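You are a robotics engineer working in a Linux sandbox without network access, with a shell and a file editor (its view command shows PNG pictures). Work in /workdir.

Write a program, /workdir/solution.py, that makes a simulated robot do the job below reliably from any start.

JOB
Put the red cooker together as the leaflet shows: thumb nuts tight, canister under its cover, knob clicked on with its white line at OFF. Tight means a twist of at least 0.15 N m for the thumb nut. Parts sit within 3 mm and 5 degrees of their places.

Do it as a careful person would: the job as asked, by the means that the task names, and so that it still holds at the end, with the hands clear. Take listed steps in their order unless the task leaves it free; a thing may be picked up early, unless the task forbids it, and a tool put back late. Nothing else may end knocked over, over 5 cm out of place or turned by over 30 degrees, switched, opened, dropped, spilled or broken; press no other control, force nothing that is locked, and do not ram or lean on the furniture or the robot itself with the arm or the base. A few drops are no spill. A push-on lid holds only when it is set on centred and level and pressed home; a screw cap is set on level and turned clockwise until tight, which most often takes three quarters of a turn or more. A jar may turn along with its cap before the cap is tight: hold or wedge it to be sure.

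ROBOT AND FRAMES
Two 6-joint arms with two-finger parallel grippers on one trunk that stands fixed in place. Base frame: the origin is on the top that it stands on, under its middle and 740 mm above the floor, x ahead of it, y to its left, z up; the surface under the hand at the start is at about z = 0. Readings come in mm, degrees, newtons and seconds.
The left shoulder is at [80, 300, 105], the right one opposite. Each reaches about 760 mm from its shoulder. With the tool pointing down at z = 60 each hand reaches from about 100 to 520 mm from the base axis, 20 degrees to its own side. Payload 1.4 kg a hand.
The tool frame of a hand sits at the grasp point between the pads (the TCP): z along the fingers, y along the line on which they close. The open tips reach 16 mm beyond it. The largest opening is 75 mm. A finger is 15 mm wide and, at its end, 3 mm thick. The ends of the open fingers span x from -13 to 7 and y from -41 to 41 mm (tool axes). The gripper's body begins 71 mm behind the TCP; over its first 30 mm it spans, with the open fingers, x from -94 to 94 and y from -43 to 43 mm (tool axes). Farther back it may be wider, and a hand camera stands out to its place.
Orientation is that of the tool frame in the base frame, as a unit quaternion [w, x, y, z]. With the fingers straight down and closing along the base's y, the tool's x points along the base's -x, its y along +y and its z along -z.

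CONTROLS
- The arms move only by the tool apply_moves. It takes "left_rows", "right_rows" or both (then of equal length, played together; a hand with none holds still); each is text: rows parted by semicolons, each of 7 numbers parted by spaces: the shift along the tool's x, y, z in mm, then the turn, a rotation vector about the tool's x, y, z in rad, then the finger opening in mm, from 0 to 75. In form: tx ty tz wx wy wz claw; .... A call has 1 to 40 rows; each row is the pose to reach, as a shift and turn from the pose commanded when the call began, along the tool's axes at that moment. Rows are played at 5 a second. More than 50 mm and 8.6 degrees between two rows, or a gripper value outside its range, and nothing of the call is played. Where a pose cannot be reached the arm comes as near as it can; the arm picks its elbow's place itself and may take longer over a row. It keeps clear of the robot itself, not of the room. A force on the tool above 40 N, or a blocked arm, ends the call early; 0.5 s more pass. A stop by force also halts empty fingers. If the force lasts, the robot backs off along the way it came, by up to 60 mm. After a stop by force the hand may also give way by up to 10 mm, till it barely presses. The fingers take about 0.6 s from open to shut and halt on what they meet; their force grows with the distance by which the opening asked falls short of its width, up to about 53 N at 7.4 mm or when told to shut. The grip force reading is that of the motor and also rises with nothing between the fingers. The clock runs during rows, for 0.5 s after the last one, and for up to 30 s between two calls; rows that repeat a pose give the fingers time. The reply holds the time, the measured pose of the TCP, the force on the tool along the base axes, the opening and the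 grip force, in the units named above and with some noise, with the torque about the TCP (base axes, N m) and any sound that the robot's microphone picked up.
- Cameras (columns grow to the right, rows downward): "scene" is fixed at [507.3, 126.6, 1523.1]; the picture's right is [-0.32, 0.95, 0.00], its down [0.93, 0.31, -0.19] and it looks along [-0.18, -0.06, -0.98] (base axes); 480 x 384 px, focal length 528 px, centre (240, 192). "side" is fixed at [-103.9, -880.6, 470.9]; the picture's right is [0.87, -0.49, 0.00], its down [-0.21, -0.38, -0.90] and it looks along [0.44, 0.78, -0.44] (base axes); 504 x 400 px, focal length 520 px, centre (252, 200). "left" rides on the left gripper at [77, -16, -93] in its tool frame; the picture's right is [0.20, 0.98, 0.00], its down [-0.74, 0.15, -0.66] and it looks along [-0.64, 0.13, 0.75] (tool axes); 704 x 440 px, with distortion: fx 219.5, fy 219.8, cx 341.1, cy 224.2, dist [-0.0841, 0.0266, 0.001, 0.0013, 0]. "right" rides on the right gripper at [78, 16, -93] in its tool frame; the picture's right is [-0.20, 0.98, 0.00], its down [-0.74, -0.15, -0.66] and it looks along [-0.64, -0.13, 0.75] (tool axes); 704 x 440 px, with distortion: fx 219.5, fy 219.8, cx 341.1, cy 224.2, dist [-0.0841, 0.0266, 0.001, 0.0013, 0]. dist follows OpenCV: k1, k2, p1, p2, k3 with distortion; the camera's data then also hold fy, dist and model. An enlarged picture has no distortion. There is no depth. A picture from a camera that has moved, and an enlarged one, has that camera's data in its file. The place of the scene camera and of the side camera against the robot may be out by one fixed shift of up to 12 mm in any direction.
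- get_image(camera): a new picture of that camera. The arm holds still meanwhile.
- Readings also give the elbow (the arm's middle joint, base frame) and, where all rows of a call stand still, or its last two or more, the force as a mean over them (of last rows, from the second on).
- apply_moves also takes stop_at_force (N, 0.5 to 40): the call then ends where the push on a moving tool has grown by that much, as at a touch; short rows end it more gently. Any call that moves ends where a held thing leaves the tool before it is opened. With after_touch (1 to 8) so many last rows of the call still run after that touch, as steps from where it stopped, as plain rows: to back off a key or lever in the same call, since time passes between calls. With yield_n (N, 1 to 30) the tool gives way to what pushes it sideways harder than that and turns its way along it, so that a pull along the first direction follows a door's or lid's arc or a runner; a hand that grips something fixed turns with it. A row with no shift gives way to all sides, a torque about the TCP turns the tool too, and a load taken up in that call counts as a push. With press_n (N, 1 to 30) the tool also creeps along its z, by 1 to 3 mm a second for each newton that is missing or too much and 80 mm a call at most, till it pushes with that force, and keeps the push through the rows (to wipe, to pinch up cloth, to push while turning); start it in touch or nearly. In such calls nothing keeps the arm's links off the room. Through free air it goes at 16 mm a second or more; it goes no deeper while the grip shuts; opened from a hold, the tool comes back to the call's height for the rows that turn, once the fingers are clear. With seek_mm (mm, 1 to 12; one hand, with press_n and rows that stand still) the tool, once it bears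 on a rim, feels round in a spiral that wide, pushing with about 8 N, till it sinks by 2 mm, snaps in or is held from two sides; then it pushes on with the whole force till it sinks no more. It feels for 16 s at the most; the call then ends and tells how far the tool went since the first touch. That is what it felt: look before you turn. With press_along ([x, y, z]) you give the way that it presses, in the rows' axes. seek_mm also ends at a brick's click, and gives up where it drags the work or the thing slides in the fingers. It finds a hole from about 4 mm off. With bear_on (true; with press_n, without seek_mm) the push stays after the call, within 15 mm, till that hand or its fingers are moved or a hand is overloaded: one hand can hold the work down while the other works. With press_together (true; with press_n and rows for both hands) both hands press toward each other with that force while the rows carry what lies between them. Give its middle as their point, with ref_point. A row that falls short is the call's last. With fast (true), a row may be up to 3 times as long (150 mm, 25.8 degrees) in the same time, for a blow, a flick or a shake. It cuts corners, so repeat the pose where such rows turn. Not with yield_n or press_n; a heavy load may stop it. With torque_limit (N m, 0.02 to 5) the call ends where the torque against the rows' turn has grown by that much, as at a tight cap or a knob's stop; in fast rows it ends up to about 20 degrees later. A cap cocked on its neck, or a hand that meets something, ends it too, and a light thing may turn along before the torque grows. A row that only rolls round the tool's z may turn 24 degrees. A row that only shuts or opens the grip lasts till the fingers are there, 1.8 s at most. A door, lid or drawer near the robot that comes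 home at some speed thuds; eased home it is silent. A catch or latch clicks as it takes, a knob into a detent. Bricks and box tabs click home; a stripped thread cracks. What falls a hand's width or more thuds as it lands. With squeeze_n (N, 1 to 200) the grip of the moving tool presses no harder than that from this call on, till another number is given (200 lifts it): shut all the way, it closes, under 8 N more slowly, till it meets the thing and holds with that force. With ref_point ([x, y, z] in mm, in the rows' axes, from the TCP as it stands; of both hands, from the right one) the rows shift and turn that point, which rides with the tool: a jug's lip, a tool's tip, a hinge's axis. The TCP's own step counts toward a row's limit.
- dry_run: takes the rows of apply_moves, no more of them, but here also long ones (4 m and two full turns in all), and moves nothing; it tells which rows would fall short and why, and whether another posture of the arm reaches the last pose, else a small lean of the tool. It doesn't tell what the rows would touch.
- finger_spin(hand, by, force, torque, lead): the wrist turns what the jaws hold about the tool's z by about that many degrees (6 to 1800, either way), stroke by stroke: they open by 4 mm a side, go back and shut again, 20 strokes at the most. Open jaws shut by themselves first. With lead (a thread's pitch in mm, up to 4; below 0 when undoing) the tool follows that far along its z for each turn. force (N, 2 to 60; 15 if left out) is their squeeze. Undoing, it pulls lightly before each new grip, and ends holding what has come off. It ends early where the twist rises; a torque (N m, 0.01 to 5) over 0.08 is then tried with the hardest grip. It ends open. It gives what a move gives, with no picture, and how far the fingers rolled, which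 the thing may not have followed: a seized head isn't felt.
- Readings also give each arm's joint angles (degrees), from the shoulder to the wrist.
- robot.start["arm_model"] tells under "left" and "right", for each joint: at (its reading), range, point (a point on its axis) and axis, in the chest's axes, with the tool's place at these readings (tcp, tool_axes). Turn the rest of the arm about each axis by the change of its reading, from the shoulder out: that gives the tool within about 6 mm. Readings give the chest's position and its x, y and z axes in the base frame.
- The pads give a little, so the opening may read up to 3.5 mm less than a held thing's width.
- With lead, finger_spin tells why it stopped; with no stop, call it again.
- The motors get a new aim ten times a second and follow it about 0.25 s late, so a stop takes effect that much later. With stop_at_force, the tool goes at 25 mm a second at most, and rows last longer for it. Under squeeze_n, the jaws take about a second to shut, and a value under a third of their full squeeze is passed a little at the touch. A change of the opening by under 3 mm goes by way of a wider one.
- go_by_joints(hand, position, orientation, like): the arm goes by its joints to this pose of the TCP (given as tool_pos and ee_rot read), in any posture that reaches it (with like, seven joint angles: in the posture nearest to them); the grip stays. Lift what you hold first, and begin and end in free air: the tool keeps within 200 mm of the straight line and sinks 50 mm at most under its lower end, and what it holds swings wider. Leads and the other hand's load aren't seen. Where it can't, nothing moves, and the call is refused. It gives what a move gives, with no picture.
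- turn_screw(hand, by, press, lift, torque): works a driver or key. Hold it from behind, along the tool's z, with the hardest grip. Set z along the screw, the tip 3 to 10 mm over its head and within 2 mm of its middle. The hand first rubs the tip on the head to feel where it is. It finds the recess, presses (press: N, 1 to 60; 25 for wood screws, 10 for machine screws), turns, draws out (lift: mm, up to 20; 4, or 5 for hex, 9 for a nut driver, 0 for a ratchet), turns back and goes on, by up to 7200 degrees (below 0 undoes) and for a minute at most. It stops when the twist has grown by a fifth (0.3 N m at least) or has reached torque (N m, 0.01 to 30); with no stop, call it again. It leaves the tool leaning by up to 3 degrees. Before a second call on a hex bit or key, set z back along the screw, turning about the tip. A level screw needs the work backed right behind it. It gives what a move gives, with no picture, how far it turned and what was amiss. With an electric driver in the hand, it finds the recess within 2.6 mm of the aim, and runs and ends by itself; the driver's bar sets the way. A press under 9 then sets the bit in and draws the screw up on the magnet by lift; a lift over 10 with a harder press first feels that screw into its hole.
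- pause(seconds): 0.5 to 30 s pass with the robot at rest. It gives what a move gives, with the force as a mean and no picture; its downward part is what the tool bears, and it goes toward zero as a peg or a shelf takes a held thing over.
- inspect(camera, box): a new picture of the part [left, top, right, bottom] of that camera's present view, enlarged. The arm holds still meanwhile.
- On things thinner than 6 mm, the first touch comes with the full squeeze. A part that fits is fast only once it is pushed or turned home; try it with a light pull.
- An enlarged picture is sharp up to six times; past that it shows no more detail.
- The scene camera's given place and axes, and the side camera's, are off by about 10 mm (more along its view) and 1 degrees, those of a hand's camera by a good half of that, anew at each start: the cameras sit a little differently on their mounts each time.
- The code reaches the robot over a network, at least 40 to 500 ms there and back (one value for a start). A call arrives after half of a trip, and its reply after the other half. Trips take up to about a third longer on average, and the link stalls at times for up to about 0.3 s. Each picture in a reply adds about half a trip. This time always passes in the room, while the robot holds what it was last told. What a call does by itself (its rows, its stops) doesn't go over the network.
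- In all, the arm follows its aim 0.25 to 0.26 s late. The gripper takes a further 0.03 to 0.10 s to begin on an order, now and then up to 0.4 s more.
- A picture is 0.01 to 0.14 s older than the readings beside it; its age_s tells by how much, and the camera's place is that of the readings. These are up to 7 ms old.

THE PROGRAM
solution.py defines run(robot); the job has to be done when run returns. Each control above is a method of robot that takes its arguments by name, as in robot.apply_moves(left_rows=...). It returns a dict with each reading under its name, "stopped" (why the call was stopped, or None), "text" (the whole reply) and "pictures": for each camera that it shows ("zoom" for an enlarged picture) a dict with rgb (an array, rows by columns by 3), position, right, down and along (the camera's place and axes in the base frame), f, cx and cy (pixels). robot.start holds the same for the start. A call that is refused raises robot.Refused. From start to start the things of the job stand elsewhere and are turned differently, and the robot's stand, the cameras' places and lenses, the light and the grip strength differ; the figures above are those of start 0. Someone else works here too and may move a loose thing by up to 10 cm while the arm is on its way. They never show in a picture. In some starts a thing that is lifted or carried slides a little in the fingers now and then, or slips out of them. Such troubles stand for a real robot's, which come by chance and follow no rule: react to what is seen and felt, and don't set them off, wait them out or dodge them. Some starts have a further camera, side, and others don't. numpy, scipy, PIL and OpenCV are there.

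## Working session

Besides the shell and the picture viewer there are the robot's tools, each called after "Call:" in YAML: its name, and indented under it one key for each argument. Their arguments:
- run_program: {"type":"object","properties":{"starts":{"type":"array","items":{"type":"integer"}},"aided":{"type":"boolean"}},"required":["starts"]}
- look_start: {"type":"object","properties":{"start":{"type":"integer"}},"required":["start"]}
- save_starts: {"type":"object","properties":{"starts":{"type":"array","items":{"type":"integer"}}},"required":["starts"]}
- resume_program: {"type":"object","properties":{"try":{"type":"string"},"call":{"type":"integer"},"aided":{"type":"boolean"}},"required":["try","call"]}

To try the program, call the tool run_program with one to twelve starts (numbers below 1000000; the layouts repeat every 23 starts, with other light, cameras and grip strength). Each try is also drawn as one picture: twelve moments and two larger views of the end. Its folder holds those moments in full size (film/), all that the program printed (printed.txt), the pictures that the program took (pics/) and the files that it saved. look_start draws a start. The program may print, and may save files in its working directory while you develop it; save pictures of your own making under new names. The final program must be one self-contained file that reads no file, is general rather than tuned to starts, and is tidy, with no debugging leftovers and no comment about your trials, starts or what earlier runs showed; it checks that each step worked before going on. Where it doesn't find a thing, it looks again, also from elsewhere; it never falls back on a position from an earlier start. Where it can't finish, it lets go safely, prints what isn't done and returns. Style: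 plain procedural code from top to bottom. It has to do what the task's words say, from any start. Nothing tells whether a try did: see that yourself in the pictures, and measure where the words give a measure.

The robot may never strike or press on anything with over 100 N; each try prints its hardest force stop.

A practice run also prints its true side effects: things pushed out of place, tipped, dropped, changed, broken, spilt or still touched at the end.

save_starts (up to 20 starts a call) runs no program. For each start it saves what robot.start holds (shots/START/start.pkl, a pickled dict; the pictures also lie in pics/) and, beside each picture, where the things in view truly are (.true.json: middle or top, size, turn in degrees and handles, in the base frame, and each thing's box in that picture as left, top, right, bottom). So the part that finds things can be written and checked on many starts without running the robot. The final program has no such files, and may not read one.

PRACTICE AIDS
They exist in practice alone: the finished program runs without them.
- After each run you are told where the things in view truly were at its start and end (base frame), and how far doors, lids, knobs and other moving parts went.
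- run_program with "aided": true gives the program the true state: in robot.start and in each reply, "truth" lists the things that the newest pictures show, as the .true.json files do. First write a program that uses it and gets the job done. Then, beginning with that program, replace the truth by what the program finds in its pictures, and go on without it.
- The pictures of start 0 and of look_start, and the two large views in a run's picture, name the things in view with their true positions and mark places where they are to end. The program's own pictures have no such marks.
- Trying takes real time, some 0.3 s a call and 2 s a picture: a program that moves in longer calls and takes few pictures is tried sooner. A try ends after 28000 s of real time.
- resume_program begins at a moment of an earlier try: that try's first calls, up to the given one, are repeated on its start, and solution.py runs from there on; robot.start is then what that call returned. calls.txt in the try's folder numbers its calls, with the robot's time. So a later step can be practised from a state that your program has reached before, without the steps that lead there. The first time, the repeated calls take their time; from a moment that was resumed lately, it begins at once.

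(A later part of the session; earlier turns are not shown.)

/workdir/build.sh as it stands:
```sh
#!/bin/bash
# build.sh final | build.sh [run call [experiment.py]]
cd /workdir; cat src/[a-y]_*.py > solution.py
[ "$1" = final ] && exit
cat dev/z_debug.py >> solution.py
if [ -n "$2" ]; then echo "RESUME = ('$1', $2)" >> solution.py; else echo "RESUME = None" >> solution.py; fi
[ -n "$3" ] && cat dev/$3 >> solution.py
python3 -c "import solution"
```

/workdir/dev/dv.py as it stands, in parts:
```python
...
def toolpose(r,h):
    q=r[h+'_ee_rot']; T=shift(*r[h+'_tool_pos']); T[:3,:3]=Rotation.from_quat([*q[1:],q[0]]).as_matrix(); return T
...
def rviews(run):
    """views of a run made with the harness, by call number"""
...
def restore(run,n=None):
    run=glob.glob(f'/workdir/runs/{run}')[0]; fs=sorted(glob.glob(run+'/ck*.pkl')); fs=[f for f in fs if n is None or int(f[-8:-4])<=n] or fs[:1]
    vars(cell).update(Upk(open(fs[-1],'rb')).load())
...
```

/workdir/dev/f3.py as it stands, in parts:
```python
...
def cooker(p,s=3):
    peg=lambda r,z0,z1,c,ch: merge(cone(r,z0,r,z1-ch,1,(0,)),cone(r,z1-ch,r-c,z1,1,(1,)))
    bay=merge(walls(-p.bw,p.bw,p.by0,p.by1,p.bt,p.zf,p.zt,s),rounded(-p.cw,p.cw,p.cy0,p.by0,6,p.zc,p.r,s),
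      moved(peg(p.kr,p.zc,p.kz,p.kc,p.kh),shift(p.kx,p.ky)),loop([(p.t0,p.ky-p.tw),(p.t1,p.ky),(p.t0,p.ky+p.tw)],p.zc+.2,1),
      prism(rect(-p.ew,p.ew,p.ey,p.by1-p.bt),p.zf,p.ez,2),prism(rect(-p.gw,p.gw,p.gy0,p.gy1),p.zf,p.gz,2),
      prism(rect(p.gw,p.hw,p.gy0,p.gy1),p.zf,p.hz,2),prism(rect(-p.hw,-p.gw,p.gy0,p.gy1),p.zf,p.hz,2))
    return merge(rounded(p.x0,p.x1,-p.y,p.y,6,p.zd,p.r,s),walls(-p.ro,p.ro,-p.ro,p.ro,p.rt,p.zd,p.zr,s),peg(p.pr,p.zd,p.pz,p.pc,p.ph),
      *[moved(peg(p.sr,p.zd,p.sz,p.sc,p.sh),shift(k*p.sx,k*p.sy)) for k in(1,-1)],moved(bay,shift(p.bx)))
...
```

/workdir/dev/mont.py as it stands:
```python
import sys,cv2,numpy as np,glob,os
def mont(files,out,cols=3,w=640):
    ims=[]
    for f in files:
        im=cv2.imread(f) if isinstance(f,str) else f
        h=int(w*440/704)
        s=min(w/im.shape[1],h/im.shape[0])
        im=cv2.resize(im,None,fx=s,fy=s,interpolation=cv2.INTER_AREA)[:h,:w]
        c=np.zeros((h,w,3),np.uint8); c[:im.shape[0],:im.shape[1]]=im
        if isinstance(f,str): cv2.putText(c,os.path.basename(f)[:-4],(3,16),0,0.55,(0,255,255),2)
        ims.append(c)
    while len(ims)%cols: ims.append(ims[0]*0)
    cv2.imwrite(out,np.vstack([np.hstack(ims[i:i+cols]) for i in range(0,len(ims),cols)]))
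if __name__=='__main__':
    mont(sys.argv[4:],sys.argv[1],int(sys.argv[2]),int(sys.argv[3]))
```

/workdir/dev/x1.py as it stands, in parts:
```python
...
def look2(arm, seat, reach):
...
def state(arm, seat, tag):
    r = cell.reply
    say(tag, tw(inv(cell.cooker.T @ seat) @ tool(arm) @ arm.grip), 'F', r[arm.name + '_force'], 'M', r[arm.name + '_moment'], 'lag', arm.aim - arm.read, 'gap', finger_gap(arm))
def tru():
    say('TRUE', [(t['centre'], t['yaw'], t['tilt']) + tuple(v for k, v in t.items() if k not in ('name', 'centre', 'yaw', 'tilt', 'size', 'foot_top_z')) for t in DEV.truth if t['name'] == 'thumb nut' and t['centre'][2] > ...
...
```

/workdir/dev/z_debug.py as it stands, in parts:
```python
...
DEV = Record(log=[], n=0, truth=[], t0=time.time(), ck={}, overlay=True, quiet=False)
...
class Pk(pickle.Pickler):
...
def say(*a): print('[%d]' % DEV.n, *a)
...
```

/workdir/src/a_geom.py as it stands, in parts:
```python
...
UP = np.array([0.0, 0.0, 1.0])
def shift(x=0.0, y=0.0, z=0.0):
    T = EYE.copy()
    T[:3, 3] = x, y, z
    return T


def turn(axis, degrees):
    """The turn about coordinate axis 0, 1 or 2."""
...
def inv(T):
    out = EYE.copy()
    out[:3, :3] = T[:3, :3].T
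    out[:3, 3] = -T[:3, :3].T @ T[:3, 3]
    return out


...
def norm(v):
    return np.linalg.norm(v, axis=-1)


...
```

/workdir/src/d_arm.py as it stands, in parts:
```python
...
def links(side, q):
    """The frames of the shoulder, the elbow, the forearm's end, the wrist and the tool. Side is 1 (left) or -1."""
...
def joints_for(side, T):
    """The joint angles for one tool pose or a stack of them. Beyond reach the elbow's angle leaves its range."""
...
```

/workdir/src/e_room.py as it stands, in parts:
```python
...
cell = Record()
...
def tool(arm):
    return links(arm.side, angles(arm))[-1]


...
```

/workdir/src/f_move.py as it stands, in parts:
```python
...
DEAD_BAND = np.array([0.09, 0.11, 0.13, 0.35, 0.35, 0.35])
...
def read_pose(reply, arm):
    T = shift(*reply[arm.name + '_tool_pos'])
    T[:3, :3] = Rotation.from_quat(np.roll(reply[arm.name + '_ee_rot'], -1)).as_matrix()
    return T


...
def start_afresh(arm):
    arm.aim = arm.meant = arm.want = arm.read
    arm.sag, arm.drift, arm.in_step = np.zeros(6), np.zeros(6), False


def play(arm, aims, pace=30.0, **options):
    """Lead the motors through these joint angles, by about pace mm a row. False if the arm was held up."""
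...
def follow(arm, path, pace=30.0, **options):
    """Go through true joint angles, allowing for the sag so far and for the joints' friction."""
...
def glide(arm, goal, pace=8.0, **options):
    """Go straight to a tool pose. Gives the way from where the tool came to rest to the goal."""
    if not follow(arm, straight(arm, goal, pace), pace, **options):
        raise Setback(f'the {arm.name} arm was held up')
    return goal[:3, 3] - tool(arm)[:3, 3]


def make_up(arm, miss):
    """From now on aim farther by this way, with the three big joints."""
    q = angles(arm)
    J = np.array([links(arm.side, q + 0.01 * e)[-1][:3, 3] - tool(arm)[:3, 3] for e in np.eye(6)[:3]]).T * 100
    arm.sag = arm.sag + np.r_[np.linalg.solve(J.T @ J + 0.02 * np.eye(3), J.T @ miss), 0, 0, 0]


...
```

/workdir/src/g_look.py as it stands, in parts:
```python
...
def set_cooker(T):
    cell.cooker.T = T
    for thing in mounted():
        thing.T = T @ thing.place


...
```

Call:
resume_program:
  try: "011_start0"
  call: 115
  aided: true

```text
start 0: the program ran to its end; ended at 299 s after 38 calls; force stops 0; side effects: gs nut is still touched; picture: runs/012_start0/film.png
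truly, at the start (base frame, mm): red cooker middle [385.0, 38.0, 42.0], turned -92.0 degrees; drip pan middle [420.0, 350.0, 19.0], turned -87.0 degrees; burner base middle [298.0, 531.0, 13.0], turned -132.0 degrees; flame ring middle [177.0, 445.0, 12.0], turned 180.0 degrees; burner cap middle [154.0, 210.0, 8.0], turned 160.0 degrees; pot prong middle [272.0, -187.0, 34.0], turned 180.0 degrees; pot prong middle [272.0, -234.0, 34.0], turned 180.0 degrees; pot prong middle [272.0, -281.0, 34.0], turned 180.0 degrees; pot prong middle [272.0, -328.0, 34.0], turned 180.0 degrees; blue gas canister middle [440.0, -199.0, 37.0], turned -90.0 degrees; canister cover middle [440.0, -302.0, 21.0], turned -90.0 degrees; thumb nut middle [231.0, -501.0, 9.0], turned 105.0 degrees; thumb nut middle [349.0, -496.0, 9.0], turned -52.0 degrees; control knob middle [209.0, -395.0, 21.0], turned 8.0 degrees; slotted draining board middle [375.0, -287.0, 13.0], turned -90.0 degrees; grey draining board middle [368.0, 349.0, 4.0], turned -89.0 degrees
truly, at the end (base frame, mm): red cooker middle [385.0, 38.0, 42.0], turned -92.0 degrees; drip pan middle [387.0, 84.0, 71.0], turned -92.0 degrees; burner base middle [298.0, 531.0, 13.0], turned -132.0 degrees; flame ring middle [177.0, 445.0, 12.0], turned 180.0 degrees; burner cap middle [154.0, 210.0, 8.0], turned 160.0 degrees; pot prong middle [272.0, -187.0, 34.0], turned 180.0 degrees; pot prong middle [272.0, -234.0, 34.0], turned 180.0 degrees; pot prong middle [272.0, -281.0, 34.0], turned 180.0 degrees; pot prong middle [272.0, -328.0, 34.0], turned 180.0 degrees; blue gas canister middle [440.0, -199.0, 37.0], turned -90.0 degrees; canister cover middle [440.0, -302.0, 21.0], turned -90.0 degrees; thumb nut middle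 [156.0, -176.0, 9.0], turned -105.0 degrees; thumb nut middle [454.0, 21.0, 81.0], turned -1.0 degrees; control knob middle [209.0, -395.0, 21.0], turned 8.0 degrees; cooker leaflet middle [650.0, 33.0, 133.0], turned -90.0 degrees; grey draining board middle [368.0, 349.0, 4.0], turned -89.0 degrees
  0.05 -0.07  0.09] local [ 0.33 -0.16 12.43] grip [ 0.79 -0.23 10.05]
[139] over [ 0.3  -0.19 12.51  0.05 -0.07  0.09] F [7.1, 6.1, 2.1] M [-0.11, 0.0, 0.03] lag [-0.05 -0.59  0.42 -0.81 -0.43  0.15] gap 24.8
[139] TRUE [([448.0, 21.0, 84.0], 44.0, 0)]
[140] h10 [ 0.76  1.68 10.85  0.15 -0.04  0.36] F [5.3, 3.3, 1.8] M [-0.06, 0.05, 0.02] lag [-0.05 -0.15  0.23 -0.77 -0.27  0.42] gap 24.8
[141] h8 [-0.02 -0.12  9.45  0.18 -0.03  0.21] F [4.9, 4.3, 1.6] M [-0.07, 0.02, 0.02] lag [-0.09 -0.39  0.41 -0.95 -0.22  0.48] gap 24.8
[142] h6 [-0.01  0.24  9.05  0.18 -0.03  0.21] F [6.4, 5.4, 5.5] M [-0.09, 0.04, 0.03] lag [-0.06 -0.41  0.8  -1.32 -0.23  0.45] gap 24.8
[143] h4 [-0.04  0.01  8.68  0.1  -0.25  0.09] F [5.2, 5.0, 6.6] M [-0.12, 0.02, 0.03] lag [-0.04 -0.12  0.62 -1.18 -0.27  0.35] gap 24.8
[144] h2 [ 0.11  0.54  8.08  0.03 -0.34  0.18] F [5.2, 3.4, 8.9] M [-0.11, 0.05, 0.05] lag [-0.12  0.01  0.71 -1.29 -0.31  0.37] gap 24.8
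[145] h0 [ 0.06  0.11  7.6   0.   -0.45  0.07] F [3.2, 2.2, 11.4] M [-0.12, 0.03, 0.05] lag [-0.07  0.12  0.83 -1.4  -0.32  0.31] gap 24.8
[146] h-2 [ 0.03 -0.03  7.3   0.   -0.45  0.07] F [2.1, 1.4, 12.0] M [-0.14, 0.02, 0.07] lag [-0.05  0.08  1.29 -1.82 -0.31  0.33] gap 24.8
[147]   look2 0.73 d [-0.49 -0.09 -2.46] a [ 0.06  0.3  -0.01] sd [0.17 0.1  0.16]
[148]   look2 0.81 d [-0.01 -0.03 -0.  ] a [-0.02  0.05 -0.  ] sd [0.34 0.1  0.17]
[148]   look2 0.62 d [-0.06 -0.09  0.12] a [ 0.04 -0.06 -0.02] sd [0.25 0.11 0.15]
[148]    nut in seat [ 0.76 -0.41  9.58 -0.16 -0.77  0.01] local [ 0.88 -0.41  9.46] grip [ 0.81 -0.24 10.05]
[148] TRUE [([448.0, 21.0, 81.0], 43.0, 1)]
[149] a-15 [  2.42   0.02   9.48   0.14  -1.39 -14.55] F [-5.1, -4.7, 8.1] M [-0.05, 0.12, 0.12] lag [ 0.11  0.64  0.61 -0.79  0.7   0.65] gap 24.8
[150] a-30 [  3.12  -1.21   9.42  -0.33  -1.59 -29.56] F [-5.0, -5.7, 9.7] M [0.01, 0.01, 0.07] lag [-0.04  0.94  0.11  0.37  0.03  0.78] gap 24.8
[151] a-45 [  3.76  -2.56   9.57  -0.28  -1.73 -44.49] F [-7.1, -6.5, 9.3] M [0.06, 0.05, 0.04] lag [ 0.03  0.75  0.44  0.38 -0.11  0.99] gap 24.8
[152]   look2 0.72 d [-1.83  1.53 -0.1 ] a [-0.08  0.2   0.15] sd [0.12 0.11 0.19]
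[153]   look2 0.80 d [ 0.03  0.03 -0.03] a [ 0.05  0.1  -0.  ] sd [0.33 0.09 0.16]
[153]   look2 0.59 d [-0.63  0.22  0.49] a [-0.02  0.01 -0.02] sd [0.16 0.25 0.15]
[153]    nut in seat [  3.85  -4.86   9.75  -0.06  -1.78 -44.81] local [ 4.01 -5.51  9.26] grip [ 0.78 -0.23 10.1 ]
[153] TRUE [([454.0, 21.0, 81.0], -1.0, 2)]
[153] END t=473 cpu=7
```

```bash
cd /workdir && head -32 runs/012_start0/printed.txt | cut -c1-200; cd dev; python3 ov.py 3 650 '012*:138,139,139p,147,148p,153p'
```

```text
[115] PLAN thumb nut right cost 0.7 from [ 349. -496.    0.] tilt 0 to [453.67  17.78  63.  ] seated True lean 25 w 26 t=338 cpu=3
[117]   look_at 0.78 d [-1.65 -3.13 -0.59] a [-1.8   0.89 -0.02] sd [0.39 0.14 0.36]
[117]   look_at 0.72 d [ 0.36 -0.19 -0.4 ] a [-0.38  0.22  0.02] sd [0.39 0.1  0.39]
[120]   look_at 0.76 d [-0.86  0.35  0.37] a [-1.49  0.27 -2.82] sd [0.59 0.08 0.41]
[120]   look_at 0.71 d [ 0.25 -0.31 -0.29] a [-0.74  0.18  0.21] sd [0.29 0.07 0.19]
[125]   gap 0 -> 24.8 53.1
[127]   look_in_hand 0.77 d [-0.57  0.44  0.07] a [-0.27  0.08 -0.01] sd [0.32 0.1  0.16]
[129]   look2 0.74 d [0.75 1.1  0.33] a [ 0.22 -0.26  0.53] sd [0.16 0.09 0.22]
[130]   look2 0.81 d [-0.1  -0.17  0.12] a [-0.08 -0.04  0.  ] sd [0.35 0.11 0.18]
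[130]   look2 0.58 d [-0.02 -0.16  0.08] a [ 0.   -0.01  0.  ] sd [0.22 0.11 0.17]
[130]    nut in seat [-3.04  1.05 36.27 -0.55  0.9  -0.74] local [-2.89  1.12 36.19] grip [ 0.84 -0.22 10.01]
[133]   look2 0.72 d [ 0.35 -0.42  0.14] a [ 0.02 -0.03 -0.07] sd [0.16 0.1  0.19]
[134]   look2 0.82 d [ 0.05  0.09 -0.06] a [ 0.06 -0.04 -0.  ] sd [0.31 0.1  0.16]
[134]   look2 0.53 d [ 0.02 -0.1   0.05] a [ 0.   -0.02 -0.01] sd [0.23 0.1  0.16]
[134]    nut in seat [ 0.52  0.04 21.2  -0.14  0.05  0.12] local [ 0.59  0.11 21.15] grip [ 0.78 -0.23 10.1 ]
[138]   look2 0.73 d [-0.13  0.37 -0.37] a [-0.    0.11 -0.01] sd [0.17 0.1  0.17]
[139]   look2 0.83 d [ 0.   -0.02  0.04] a [-0.07 -0.04 -0.  ] sd [0.32 0.1  0.16]
[139]   look2 0.63 d [ 0.   -0.02  0.07] a [ 0.03 -0.05 -0.02] sd [0.23 0.1  0.15]
[139]    nut in seat [ 0.3  -0.19 12.51  0.05 -0.07  0.09] local [ 0.33 -0.16 12.43] grip [ 0.79 -0.23 10.05]
[139] over [ 0.3  -0.19 12.51  0.05 -0.07  0.09] F [7.1, 6.1, 2.1] M [-0.11, 0.0, 0.03] lag [-0.05 -0.59  0.42 -0.81 -0.43  0.15] gap 24.8
[139] TRUE [([448.0, 21.0, 84.0], 44.0, 0)]
[140] h10 [ 0.76  1.68 10.85  0.15 -0.04  0.36] F [5.3, 3.3, 1.8] M [-0.06, 0.05, 0.02] lag [-0.05 -0.15  0.23 -0.77 -0.27  0.42] gap 24.8
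[141] h8 [-0.02 -0.12  9.45  0.18 -0.03  0.21] F [4.9, 4.3, 1.6] M [-0.07, 0.02, 0.02] lag [-0.09 -0.39  0.41 -0.95 -0.22  0.48] gap 24.8
[142] h6 [-0.01  0.24  9.05  0.18 -0.03  0.21] F [6.4, 5.4, 5.5] M [-0.09, 0.04, 0.03] lag [-0.06 -0.41  0.8  -1.32 -0.23  0.45] gap 24.8
[143] h4 [-0.04  0.01  8.68  0.1  -0.25  0.09] F [5.2, 5.0, 6.6] M [-0.12, 0.02, 0.03] lag [-0.04 -0.12  0.62 -1.18 -0.27  0.35] gap 24.8
[144] h2 [ 0.11  0.54  8.08  0.03 -0.34  0.18] F [5.2, 3.4, 8.9] M [-0.11, 0.05, 0.05] lag [-0.12  0.01  0.71 -1.29 -0.31  0.37] gap 24.8
[145] h0 [ 0.06  0.11  7.6   0.   -0.45  0.07] F [3.2, 2.2, 11.4] M [-0.12, 0.03, 0.05] lag [-0.07  0.12  0.83 -1.4  -0.32  0.31] gap 24.8
[146] h-2 [ 0.03 -0.03  7.3   0.   -0.45  0.07] F [2.1, 1.4, 12.0] M [-0.14, 0.02, 0.07] lag [-0.05  0.08  1.29 -1.82 -0.31  0.33] gap 24.8
[147]   look2 0.73 d [-0.49 -0.09 -2.46] a [ 0.06  0.3  -0.01] sd [0.17 0.1  0.16]
[148]   look2 0.81 d [-0.01 -0.03 -0.  ] a [-0.02  0.05 -0.  ] sd [0.34 0.1  0.17]
[148]   look2 0.62 d [-0.06 -0.09  0.12] a [ 0.04 -0.06 -0.02] sd [0.25 0.11 0.15]
[148]    nut in seat [ 0.76 -0.41  9.58 -0.16 -0.77  0.01] local [ 0.88 -0.41  9.46] grip [ 0.81 -0.24 10.05]
```

View /workdir/tmp/a.png

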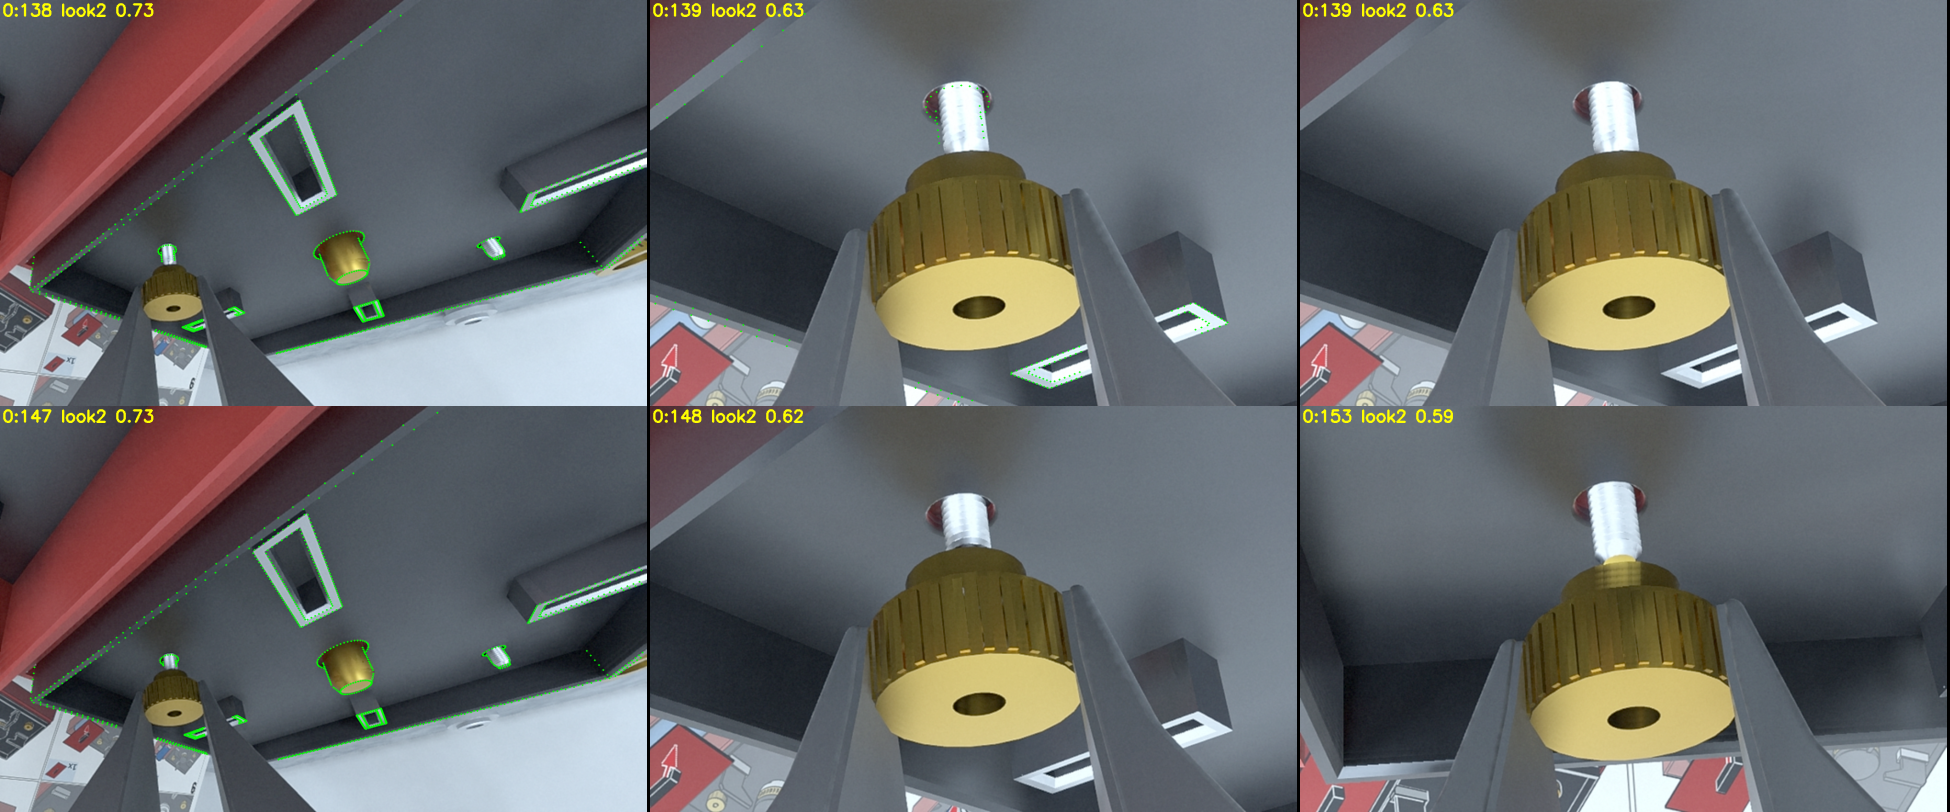

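```bash
cd /workdir/dev && python3 - <<'E'
s=open('x1.py').read().split('def experiment')[0]
open('xl.py','w').write(s+'''def ck():
    b = io.BytesIO(); Pk(b).dump(vars(cell)); open('ck%04d.pkl' % DEV.n, 'wb').write(b.getvalue()); say('CK')
''')
E
cat > x2.py <<'E'
def experiment():
    arm, seat, thing = cell.x
    DEV.quiet = True
    goal = lambda h=0, a=0: shift(z=h) @ cell.cooker.T @ seat @ turn(2, a) @ inv(arm.grip)
    glide(arm, goal(8), 3); state(arm, seat, 'eased')
    play(arm, [arm.aim] * 10, press_n=8, seek_mm=4, press_along=(read_pose(cell.reply, arm)[:3, :3].T @ -UP).tolist())
    say(cell.reply['time_s'])
    start_afresh(arm); state(arm, seat, 'sought')
    look2(arm, seat, 3); tru(); ck()
E
sed -i 's#cat dev/$3#cat dev/xl.py dev/$3#' ../build.sh; cd .. && ./build.sh 012_start0 148 x2.py; sed -n '146,150p' runs/012_start0/calls.txt
```

```text
146 290.2 s apply_moves
147 290.4 s inspect
148 291.1 s inspect
149 293.5 s apply_moves
150 295.7 s apply_moves
```

Call:
resume_program:
  try: "012_start0"
  call: 148
  aided: true

```text
start 0: the program ran to its end; ended at 312 s after 4 calls; force stops 0; side effects: gs nut is still touched; picture: runs/013_start0/film.png
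truly, at the start (base frame, mm): red cooker middle [385.0, 38.0, 42.0], turned -92.0 degrees; drip pan middle [420.0, 350.0, 19.0], turned -87.0 degrees; burner base middle [298.0, 531.0, 13.0], turned -132.0 degrees; flame ring middle [177.0, 445.0, 12.0], turned 180.0 degrees; burner cap middle [154.0, 210.0, 8.0], turned 160.0 degrees; pot prong middle [272.0, -187.0, 34.0], turned 180.0 degrees; pot prong middle [272.0, -234.0, 34.0], turned 180.0 degrees; pot prong middle [272.0, -281.0, 34.0], turned 180.0 degrees; pot prong middle [272.0, -328.0, 34.0], turned 180.0 degrees; blue gas canister middle [440.0, -199.0, 37.0], turned -90.0 degrees; canister cover middle [440.0, -302.0, 21.0], turned -90.0 degrees; thumb nut middle [231.0, -501.0, 9.0], turned 105.0 degrees; thumb nut middle [349.0, -496.0, 9.0], turned -52.0 degrees; control knob middle [209.0, -395.0, 21.0], turned 8.0 degrees; slotted draining board middle [375.0, -287.0, 13.0], turned -90.0 degrees; grey draining board middle [368.0, 349.0, 4.0], turned -89.0 degrees
truly, at the end (base frame, mm): red cooker middle [385.0, 38.0, 42.0], turned -92.0 degrees; drip pan middle [387.0, 84.0, 71.0], turned -92.0 degrees; burner base middle [298.0, 531.0, 13.0], turned -132.0 degrees; flame ring middle [177.0, 445.0, 12.0], turned 180.0 degrees; burner cap middle [154.0, 210.0, 8.0], turned 160.0 degrees; pot prong middle [272.0, -187.0, 34.0], turned 180.0 degrees; pot prong middle [272.0, -234.0, 34.0], turned 180.0 degrees; pot prong middle [272.0, -281.0, 34.0], turned 180.0 degrees; pot prong middle [272.0, -328.0, 34.0], turned 180.0 degrees; blue gas canister middle [440.0, -199.0, 37.0], turned -90.0 degrees; canister cover middle [440.0, -302.0, 21.0], turned -90.0 degrees; thumb nut middle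 [156.0, -176.0, 9.0], turned -105.0 degrees; thumb nut middle [449.0, 22.0, 81.0], turned 43.0 degrees; control knob middle [209.0, -395.0, 21.0], turned 8.0 degrees; cooker leaflet middle [650.0, 33.0, 133.0], turned -90.0 degrees; grey draining board middle [368.0, 349.0, 4.0], turned -89.0 degrees
[149] eased [ 1.36 -0.02 12.94 -0.03 -0.6   0.09] F [-8.9, -6.3, -0.9] M [-0.01, -0.02, 0.0] lag [ 0.01  0.21  0.16  0.01 -0.2   0.36] gap 24.5
[150] !! apply_moves None the right tool went since the first touch: [0.0, -0.5, -0.1]
[150] 310.3
[150] sought [ 1.71  1.24 11.91  0.17 -3.82 -0.24] F [2.9, 0.6, 12.7] M [-0.03, 0.07, 0.11] lag [0. 0. 0. 0. 0. 0.] gap 24.5
[152]    nut in seat [ 2.32 -0.85  9.97  0.1  -4.67 -0.74] local [ 2.49 -0.79  9.73] grip [ 1.87 -0.25 12.3 ]
[152] TRUE [([449.0, 22.0, 81.0], 43.0, 5)]
[152] CK
[152] END t=164 cpu=1
```

```bash
cd /workdir/dev && cat > h3.py <<'E'
from dv import *
np.set_printoptions(formatter={'float':lambda x:'%5.2f'%x})
run,a,b=sys.argv[1],int(sys.argv[2]),int(sys.argv[3])
L,V=rviews(run); restore(run)
prev={}
for e in L:
    for k,arm in enumerate(cell.arms):
        if e[1]=='apply_moves' and arm.name+'_rows' in e[2]: q=joints_for(arm.side,toolpose(e[3],arm.name)); tag='m'
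        elif e[1]=='inspect' and e[2]['camera']==arm.name: q=joints_for(arm.side,V[e[0]].given@inv(arm.given_mount)); tag='p'
        else: continue
        aim=sum(e[4][k]) if len(e[4][k])==3 else e[4][k][0]
        if a<=e[0]<=b and k in prev: print(e[0],tag,'daim',np.clip(aim-prev[k][0],-9,9) if tag=='m' else ' '*37,'dread',np.clip(q-prev[k][1],-9,9),'lag',aim-q)
        prev[k]=aim,q
E
python3 h3.py '011*0' 128 150; python3 h3.py '011*0' 70 86; python3 h3.py '012*0' 128 141
```

```text
128 m daim [ 9.00  9.00 -9.00  9.00 -9.00 -9.00] dread [ 9.00  9.00 -9.00  9.00 -8.97 -9.00] lag [ 0.07 -0.06  0.19  0.31 -0.35 -0.55]
129 p daim                                       dread [ 0.05 -0.14  0.27 -0.16  0.16  0.08] lag [ 0.01  0.08 -0.09  0.46 -0.51 -0.63]
130 p daim                                       dread [-0.01  0.03 -0.05  0.02 -0.00 -0.01] lag [ 0.02  0.05 -0.04  0.44 -0.51 -0.62]
131 m daim [-0.43 -2.47  9.00 -9.00 -0.95 -0.05] dread [-0.32 -2.10  9.00 -7.96 -0.87 -0.31] lag [-0.09 -0.32 -0.12 -0.68 -0.60 -0.36]
132 m daim [-0.05 -0.28 -0.41 -0.04 -0.21 -0.14] dread [-0.09 -0.14 -0.44 -0.03 -0.21 -0.11] lag [-0.05 -0.47 -0.09 -0.69 -0.60 -0.39]
133 m daim [ 0.06 -0.19  0.42 -0.02 -0.06 -0.06] dread [ 0.13 -0.30  0.35 -0.19  0.07  0.12] lag [-0.11 -0.37 -0.02 -0.53 -0.73 -0.57]
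134 p daim                                       dread [ 0.06  0.12 -0.20  0.18  0.05 -0.01] lag [-0.24 -0.47  0.09 -0.60 -0.89 -0.71]
135 p daim                                       dread [-0.01 -0.00 -0.00 -0.02 -0.01 -0.01] lag [-0.23 -0.46  0.09 -0.57 -0.89 -0.70]
136 m daim [ 0.18  0.48  0.14 -0.19 -0.17 -0.22] dread [ 0.01  0.05  0.17 -0.06 -0.25 -0.32] lag [-0.06 -0.03  0.06 -0.70 -0.81 -0.60]
137 m daim [ 0.00 -0.38  0.96 -0.80  0.00  0.00] dread [ 0.04  0.03  0.04 -0.05  0.00 -0.06] lag [-0.10 -0.44  0.98 -1.45 -0.81 -0.54]
138 m daim [-0.17  0.56 -0.22  0.00  0.00 -0.00] dread [-0.18  0.02  0.35 -0.72 -0.12 -0.02] lag [-0.10  0.10  0.42 -0.73 -0.69 -0.52]
139 m daim [ 0.22  0.01  0.47 -0.00  0.00  0.00] dread [ 0.13  0.16  0.57 -0.16 -0.21 -0.24] lag [-0.01 -0.05  0.32 -0.58 -0.49 -0.28]
140 m daim [-0.24 -0.40  0.05  0.00  0.00  0.00] dread [-0.18 -0.23  0.26 -0.13 -0.04 -0.06] lag [-0.06 -0.21  0.11 -0.45 -0.44 -0.21]
141 m daim [ 0.20 -0.07 -0.09 -0.00  0.00 -0.00] dread [ 0.22  0.19 -0.67  0.12  0.10  0.07] lag [-0.08 -0.47  0.69 -0.56 -0.55 -0.28]
142 m daim [-0.23 -0.15  0.41  0.00  0.00  0.00] dread [-0.25 -0.46  1.49 -0.28 -0.03 -0.09] lag [-0.06 -0.16 -0.38 -0.28 -0.51 -0.19]
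143 m daim [ 0.27 -0.22  1.36 -1.55  0.00  0.00] dread [ 0.34  0.19  0.20 -0.57 -0.03  0.04] lag [-0.14 -0.57  0.78 -1.26 -0.48 -0.23]
144 m daim [-0.32 -0.03  0.75 -0.76  0.00 -0.00] dread [-0.29 -0.52  1.46 -1.14 -0.03 -0.00] lag [-0.16 -0.09  0.07 -0.89 -0.45 -0.23]
145 m daim [ 0.13  0.24  0.38 -0.51  0.00  0.00] dread [ 0.03  0.11  0.04 -0.16  0.01  0.03] lag [-0.06  0.05  0.41 -1.24 -0.47 -0.26]
146 m daim [-0.00 -0.23  0.56 -0.50  0.00 -0.00] dread [-0.01  0.03 -0.04  0.02 -0.00 -0.01] lag [-0.06 -0.21  1.01 -1.76 -0.46 -0.25]
147 m daim [ 0.00 -0.06  0.54 -0.49  0.00  0.00] dread [ 0.00 -0.01  0.12 -0.10  0.00  0.00] lag [-0.06 -0.26  1.44 -2.15 -0.46 -0.25]
148 m daim [-0.00 -0.05  0.53 -0.49  0.00 -0.00] dread [-0.05 -0.02  0.16 -0.14 -0.26 -0.10] lag [-0.00 -0.29  1.82 -2.49 -0.21 -0.16]
149 m daim [ 0.00 -0.04  0.52 -0.48  0.00  0.00] dread [ 0.04 -0.18  0.40 -0.38  0.02  0.09] lag [-0.04 -0.15  1.94 -2.60 -0.23 -0.24]
150 m daim [ 0.00 -0.04  0.51 -0.48  0.00  0.00] dread [-0.01 -0.11  0.22 -0.21 -0.11 -0.08] lag [-0.03 -0.08  2.24 -2.86 -0.12 -0.16]
70 m daim [ 9.00  9.00 -9.00  9.00 -0.46  9.00] dread [ 9.00  9.00 -9.00  9.00 -0.68  9.00] lag [ 0.06  0.05 -0.28 -1.11  0.62 -0.48]
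71 p daim                                       dread [-0.04  0.03 -0.03 -0.13  0.02 -0.06] lag [ 0.10  0.02 -0.25 -0.98  0.60 -0.42]
72 p daim                                       dread [ 0.01  0.01 -0.02  0.00 -0.01  0.01] lag [ 0.09  0.01 -0.23 -0.99  0.61 -0.42]
73 m daim [-0.25  0.99  1.73 -2.44 -0.25 -0.42] dread [-0.23  0.71  1.78 -2.47 -0.23 -0.21] lag [ 0.08  0.28 -0.28 -0.96  0.59 -0.64]
74 m daim [ 0.30  0.03 -0.47 -0.54  1.33  0.19] dread [ 0.31  0.10 -0.08 -0.71  0.22 -0.17] lag [ 0.07  0.21 -0.66 -0.79  1.70 -0.28]
75 p daim                                       dread [-0.07  0.09 -0.18  0.00 -0.00 -0.07] lag [ 0.04  0.09 -0.63 -0.83  2.18 -0.04]
76 p daim                                       dread [ 0.00 -0.01  0.01 -0.01  0.00 -0.00] lag [ 0.04  0.10 -0.64 -0.82  2.18 -0.04]
77 m daim [-0.29  0.09  1.01 -0.45  0.24 -0.52] dread [-0.35  0.18  0.28 -0.02  0.70 -0.34] lag [ 0.10  0.01  0.09 -1.24  1.72 -0.22]
78 m daim [ 0.00  0.01  0.67 -0.68 -0.00  0.00] dread [ 0.08  0.12  0.63 -0.53  0.01 -0.08] lag [ 0.02 -0.11  0.12 -1.39  1.71 -0.14]
79 m daim [ 0.03  0.10 -0.24 -0.00  0.00 -0.00] dread [ 0.06  0.03  0.07 -0.10  0.11  0.06] lag [-0.01 -0.04 -0.18 -1.29  1.60 -0.20]
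80 m daim [ 0.00  0.02  0.84 -0.68  0.00  0.00] dread [ 0.03  0.12  0.65 -0.77 -0.00  0.03] lag [-0.04 -0.13  0.01 -1.20  1.60 -0.23]
81 m daim [-0.03  0.01  0.67 -0.68  0.00  0.00] dread [ 0.02  0.03  0.67 -0.70 -0.00  0.02] lag [-0.09 -0.15  0.01 -1.18  1.60 -0.25]
82 m daim [-0.03  0.02  0.66 -0.67  0.00 -0.00] dread [-0.02  0.06  0.25 -0.31 -0.11 -0.02] lag [-0.10 -0.19  0.42 -1.54  1.71 -0.23]
83 m daim [-0.05  0.01  0.67 -0.67  0.00  0.00] dread [-0.03 -0.14  1.16 -1.03  0.12 -0.03] lag [-0.12 -0.05 -0.07 -1.19  1.60 -0.20]
84 m daim [ 0.02  0.11  0.55 -0.67  0.00 -0.00] dread [-0.08  0.14  0.36 -0.49 -0.00  0.08] lag [-0.03 -0.08  0.12 -1.37  1.60 -0.28]
85 m daim [ 0.19  0.07  0.60 -0.67 -0.00  0.00] dread [ 0.13  0.12  0.53 -0.54  0.00 -0.03] lag [ 0.03 -0.13  0.19 -1.50  1.60 -0.25]
86 m daim [-0.12  0.09  0.57 -0.67  0.00  0.00] dread [-0.05 -0.04  0.60 -0.56  0.00 -0.05] lag [-0.03  0.01  0.16 -1.62  1.60 -0.20]
128 m daim [ 9.00  9.00 -9.00  9.00 -9.00 -9.00] dread [ 9.00  9.00 -9.00  9.00 -9.00 -9.00] lag [-0.07 -0.01 -0.61 -0.53 -0.54 -0.58]
129 p daim                                       dread [ 0.03  0.01 -0.00 -0.15  0.05  0.03] lag [-0.09 -0.02 -0.60 -0.38 -0.59 -0.61]
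130 p daim                                       dread [-0.01 -0.03  0.04 -0.06 -0.00 -0.01] lag [-0.09  0.01 -0.64 -0.32 -0.59 -0.60]
131 m daim [-0.30 -1.05  6.00 -4.98 -0.71 -0.46] dread [-0.27 -0.75  5.49 -4.69 -0.64 -0.46] lag [-0.12 -0.30 -0.14 -0.61 -0.66 -0.60]
132 m daim [-0.06 -0.18 -0.45 -0.08 -0.38 -0.16] dread [-0.09 -0.26 -0.05 -0.27 -0.39 -0.45] lag [-0.09 -0.22 -0.54 -0.41 -0.65 -0.31]
133 p daim                                       dread [ 0.01  0.10 -0.21  0.11  0.01  0.10] lag [-0.09 -0.31 -0.48 -0.40 -0.77 -0.25]
134 p daim                                       dread [ 0.01 -0.00 -0.03 -0.00 -0.01  0.01] lag [-0.10 -0.30 -0.45 -0.40 -0.76 -0.26]
135 m daim [-0.05 -0.25  1.51 -1.01  0.11  0.48] dread [-0.18 -0.04  0.85 -0.60 -0.41 -0.10] lag [ 0.03 -0.51  0.21 -0.81 -0.24  0.32]
136 m daim [ 0.09 -0.16  0.96 -0.80  0.00  0.00] dread [ 0.06  0.00  0.36 -0.38  0.03  0.06] lag [ 0.05 -0.68  0.80 -1.23 -0.26  0.26]
137 m daim [-0.06 -0.17  0.98 -0.79  0.00  0.00] dread [-0.03 -0.35  1.50 -1.14 -0.01 -0.03] lag [ 0.03 -0.50  0.29 -0.88 -0.25  0.29]
138 p daim                                       dread [ 0.08  0.09 -0.13 -0.06  0.18  0.14] lag [-0.05 -0.57  0.39 -0.81 -0.43  0.15]
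139 p daim                                       dread [ 0.00  0.00  0.00  0.00  0.00  0.00] lag [-0.05 -0.57  0.39 -0.81 -0.43  0.15]
140 m daim [ 0.18  0.40  0.25 -0.27  0.04  0.21] dread [ 0.18 -0.02  0.41 -0.32 -0.12 -0.06] lag [-0.05 -0.15  0.23 -0.77 -0.27  0.42]
141 m daim [-0.28 -0.32  0.62 -0.51  0.00 -0.00] dread [-0.24 -0.07  0.44 -0.34 -0.06 -0.06] lag [-0.09 -0.39  0.41 -0.95 -0.22  0.48]
```

```bash
cd /workdir/dev && cat > h3.py <<'E'
from dv import *
np.set_printoptions(formatter={'float':lambda x:'%5.2f'%x})
run,a,b=sys.argv[1],int(sys.argv[2]),int(sys.argv[3])
L,V=rviews(run); restore(run)
prev={}
for e in L:
    for k,arm in enumerate(cell.arms):
        if e[1]=='apply_moves' and arm.name+'_rows' in e[2]: T=toolpose(e[3],arm.name); tag='m'; q=np.delete(e[3][arm.name+'_joint angles'],2)
        elif e[1]=='inspect' and e[2]['camera']==arm.name: T=V[e[0]].given@inv(arm.given_mount); tag='p'
        else: continue
        aim=sum(e[4][k]) if len(e[4][k])==3 else e[4][k][0]
        A=links(arm.side,aim)[-1]; R=turn(2,-arm.side*aim[0])[:3,:3]
        if a<=e[0]<=b and k in prev:
            if tag=='m': print(e[0],tag,'daim',(A-prev[k][0])[:3,3]@R,'dread',(T-prev[k][1])[:3,3]@R,'lag',(A-T)[:3,3]@R,'qlag',aim-q,'F',np.round(np.array(e[3][arm.name+'_force'])@R).astype(int))
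            else: print(e[0],tag,' '*24,'dread',(T-prev[k][1])[:3,3]@R)
        prev[k]=(A if tag=='m' else prev[k][0]),T
E
python3 h3.py '011*0' 129 146; python3 h3.py '011*0' 71 86; python3 h3.py '012*0' 129 141
```

```text
129 p                          dread [-0.21  0.06 -0.13]
130 p                          dread [ 0.08 -0.06  0.01]
131 m daim [ 5.29 -0.97 -23.62] dread [ 0.40 -0.46 -28.48] lag [ 3.32  0.70  4.25] qlag [-0.08 -0.31 -0.12 -0.70 -0.54 -0.32] F [8 1 2]
132 m daim [ 1.56  0.09  4.75] dread [ 1.68 -0.27  3.60] lag [ 3.20  1.06  5.40] qlag [-0.03 -0.49 -0.13 -0.74 -0.55 -0.45] F [ 1  1 -3]
133 m daim [-1.34  0.69 -0.64] dread [-0.49  1.00  0.80] lag [ 2.35  0.74  3.96] qlag [-0.17 -0.48  0.09 -0.66 -0.62 -0.51] F [10 -1  3]
134 p                          dread [-0.06  0.34 -0.14]
135 p                          dread [ 0.10 -0.05  0.05]
136 m daim [ 0.26  1.54 -4.41] dread [-0.23  0.62 -1.21] lag [ 2.81  1.37  0.85] qlag [-0.06  0.02 -0.05 -0.54 -0.80 -0.68] F [-3  1  0]
137 m daim [ 0.02  0.00 -1.13] dread [ 0.10  0.30 -0.40] lag [ 2.72  1.07  0.11] qlag [-0.16 -0.36  0.90 -1.34 -0.80 -0.68] F [-5  0 -1]
138 m daim [ 0.80 -1.53 -3.62] dread [ 1.81 -1.25 -1.30] lag [ 1.70  0.81 -2.20] qlag [-0.13  0.21  0.39 -0.74 -0.80 -0.48] F [0 0 2]
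139 m daim [-1.68  1.94 -2.59] dread [-1.28  1.61 -4.20] lag [ 1.31  1.13 -0.60] qlag [-0.01  0.02  0.15 -0.44 -0.50 -0.28] F [-10   0  -3]
140 m daim [-0.08 -2.09  3.09] dread [-0.29 -1.54  0.70] lag [ 1.52  0.58  1.79] qlag [-0.15 -0.28  0.20 -0.44 -0.40 -0.18] F [-1  0 -1]
141 m daim [ 0.25  1.76  1.09] dread [ 1.78  1.66  1.90] lag [-0.01  0.68  0.99] qlag [-0.05 -0.35  0.52 -0.44 -0.40 -0.18] F [-5  0 -2]
142 m daim [-1.36 -2.05 -0.96] dread [-3.91 -2.18 -3.80] lag [ 2.53  0.81  3.83] qlag [-0.08 -0.20 -0.27 -0.34 -0.40 -0.18] F [11  0  3]
143 m daim [ 1.54  2.38 -3.87] dread [ 1.51  3.12 -2.10] lag [ 2.56  0.05  2.06] qlag [-0.11 -0.43  0.59 -1.09 -0.50 -0.18] F [7 0 2]
144 m daim [ 0.54 -2.80 -2.99] dread [-0.37 -2.48 -2.30] lag [ 3.47 -0.25  1.37] qlag [-0.23  0.04 -0.16 -0.76 -0.50 -0.28] F [8 1 4]
145 m daim [ 0.65  1.16 -3.58] dread [ 0.46  0.28 -1.00] lag [ 3.66  0.62 -1.21] qlag [-0.09  0.08  0.32 -1.17 -0.40 -0.18] F [-10   1  -1]
146 m daim [ 0.05 -0.00 -0.51] dread [ 0.08 -0.06  0.00] lag [ 3.63  0.68 -1.72] qlag [-0.09 -0.15  0.88 -1.67 -0.40 -0.18] F [-10   1   0]
71 p                          dread [ 0.67  0.29 -0.12]
72 p                          dread [ 0.07 -0.09  0.01]
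73 m daim [ 3.70  0.74 -12.81] dread [ 3.37  0.59 -11.69] lag [ 5.67  1.69 -0.58] qlag [ 0.04  0.23 -0.27 -0.98  0.55 -0.65] F [-1 -2  0]
74 m daim [ 4.27  2.24  2.09] dread [ 3.60 -0.81 -0.50] lag [ 6.34  4.76  2.01] qlag [ 0.04  0.17 -0.53 -0.92  1.77 -0.27] F [-6 -1 -6]
75 p                          dread [ 0.80  0.36  0.27]
76 p                          dread [ 0.02  0.00  0.01]
77 m daim [-1.59  4.25 -3.41] dread [-1.03  4.03 -1.58] lag [ 5.00  4.59 -0.11] qlag [ 0.06  0.02  0.03 -1.21  1.69 -0.22] F [-2 -1 -2]
78 m daim [ 0.00 -0.00 -3.00] dread [-0.36 -0.35 -3.30] lag [ 5.36  4.93  0.19] qlag [-0.04  0.03  0.10 -1.29  1.69 -0.22] F [-1 -1  0]
79 m daim [ 1.05 -0.14  0.42] dread [ 0.14 -0.00 -0.40] lag [ 6.27  4.80  1.02] qlag [ 0.08 -0.17 -0.04 -1.29  1.69 -0.22] F [-6  0 -6]
80 m daim [-0.75 -0.00 -3.70] dread [ 0.42 -0.15 -3.50] lag [ 5.09  4.95  0.82] qlag [-0.02 -0.15  0.00 -1.17  1.59 -0.22] F [ 2  1 -1]
81 m daim [-0.11  0.17 -3.00] dread [-0.00 -0.14 -3.10] lag [ 4.98  5.26  0.92] qlag [-0.15 -0.14 -0.03 -1.14  1.59 -0.22] F [ 0 -1 -1]
82 m daim [-0.10  0.15 -3.00] dread [ 0.21 -0.22 -1.50] lag [ 4.68  5.62 -0.58] qlag [-0.18 -0.12  0.23 -1.42  1.59 -0.22] F [ 0  0 -1]
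83 m daim [-0.23  0.28 -3.00] dread [-0.91  0.51 -4.30] lag [ 5.37  5.38  0.71] qlag [-0.13 -0.11  0.00 -1.19  1.59 -0.22] F [ 1 -1  0]
84 m daim [ 0.33 -0.10 -3.00] dread [ 0.36  0.35 -2.30] lag [ 5.34  4.93  0.02] qlag [-0.01 -0.10  0.16 -1.46  1.59 -0.22] F [-2  0  0]
85 m daim [ 0.20 -0.96 -3.00] dread [-0.08 -0.64 -2.90] lag [ 5.60  4.63 -0.08] qlag [ 0.07 -0.13  0.15 -1.44  1.59 -0.22] F [ 0 -1  0]
86 m daim [ 0.10  0.59 -3.00] dread [-0.42  0.29 -2.40] lag [ 6.13  4.92 -0.68] qlag [-0.04 -0.04  0.22 -1.61  1.59 -0.22] F [-1  0  2]
129 p                          dread [ 0.65  0.11  0.06]
130 p                          dread [ 0.13 -0.06  0.10]
131 m daim [ 1.54 -0.87 -17.78] dread [ 1.82 -0.79 -18.05] lag [ 3.13  0.50  3.99] qlag [-0.10 -0.15 -0.32 -0.50 -0.62 -0.53] F [11  1  3]
132 m daim [ 1.81  0.48  4.05] dread [ 1.42  0.04  2.80] lag [ 3.52  0.94  5.24] qlag [-0.06 -0.23 -0.47 -0.38 -0.60 -0.38] F [ 1  1 -2]
133 p                          dread [ 0.22  0.14  0.19]
134 p                          dread [ 0.09  0.09  0.16]
135 m daim [-1.07  0.03 -4.36] dread [-0.35 -0.45 -3.55] lag [ 2.49  1.19  4.09] qlag [-0.01 -0.37 -0.01 -0.67 -0.30  0.25] F [10  0  2]
136 m daim [ 0.00  0.77 -3.00] dread [ 0.29  0.54 -1.60] lag [ 2.21  1.42  2.69] qlag [-0.02 -0.63  0.65 -1.17 -0.30  0.25] F [-3  0 -2]
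137 m daim [-0.14 -0.53 -3.00] dread [-0.46 -0.27 -3.90] lag [ 2.53  1.16  3.59] qlag [ 0.02 -0.40  0.13 -0.75 -0.30  0.25] F [9 0 2]
138 p                          dread [ 0.66  0.27 -0.05]
139 p                          dread [ 0.00  0.00  0.00]
140 m daim [ 0.23  1.68 -4.47] dread [-0.14  1.87 -1.65] lag [ 2.24  0.70  0.82] qlag [-0.10  0.02 -0.05 -0.63 -0.36  0.37] F [ 6 -1  2]
141 m daim [-0.01 -2.43 -0.14] dread [-0.11 -1.94 -1.40] lag [ 2.34  0.22  2.08] qlag [-0.07 -0.30  0.37 -0.94 -0.36  0.37] F [7 0 2]
```

```bash
cd /workdir/dev && cat > x2.py <<'E'
def swoop(arm, goal):
    side = turn(2, -arm.side * arm.read[0])[:3, 1]
    poses = [shift(*(side * s + UP * h)) @ goal for s, h in ((0, 4), (2, 8), (3, 9), (3, 9), (1.5, 7), (0, 5), (0, 3), (0, 1.5), (0, 0))]
    follow(arm, joints_for(arm.side, np.array(poses)), 30)
    return goal[:3, 3] - tool(arm)[:3, 3]
def experiment():
    arm, seat, thing = cell.x
    DEV.quiet = True; DEAD_BAND[:] = 0
    goal = lambda h=0, a=0: shift(z=h) @ cell.cooker.T @ seat @ turn(2, a) @ inv(arm.grip)
    glide(arm, goal(16), 3); look2(arm, seat, 3)
    out = turn(2, -arm.side * arm.read[0])[:3, 0]
    for d in (-1.2, -2.2, -0.2):
        off = shift(*out * d)
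        for i in range(4):
            miss = swoop(arm, off @ goal(11)); say('miss', miss)
            if norm(miss[:2]) < 0.4 and abs(miss[2]) < 1.2: break
            make_up(arm, 0.9 * miss)
        glide(arm, off @ goal(6), 2); state(arm, seat, 'd%.1f' % d)
        glide(arm, off @ goal(2), 2); state(arm, seat, 'd%.1f' % d)
        C = cell.cooker.T; look2(arm, seat, 3); tru()
        h = (inv(cell.cooker.T @ seat) @ tool(arm) @ arm.grip)[2, 3]; set_cooker(C)
        if h < 8.5: break
    ck()
E
cd .. && ./build.sh 012_start0 148 x2.py
```

```text
(no output)
```

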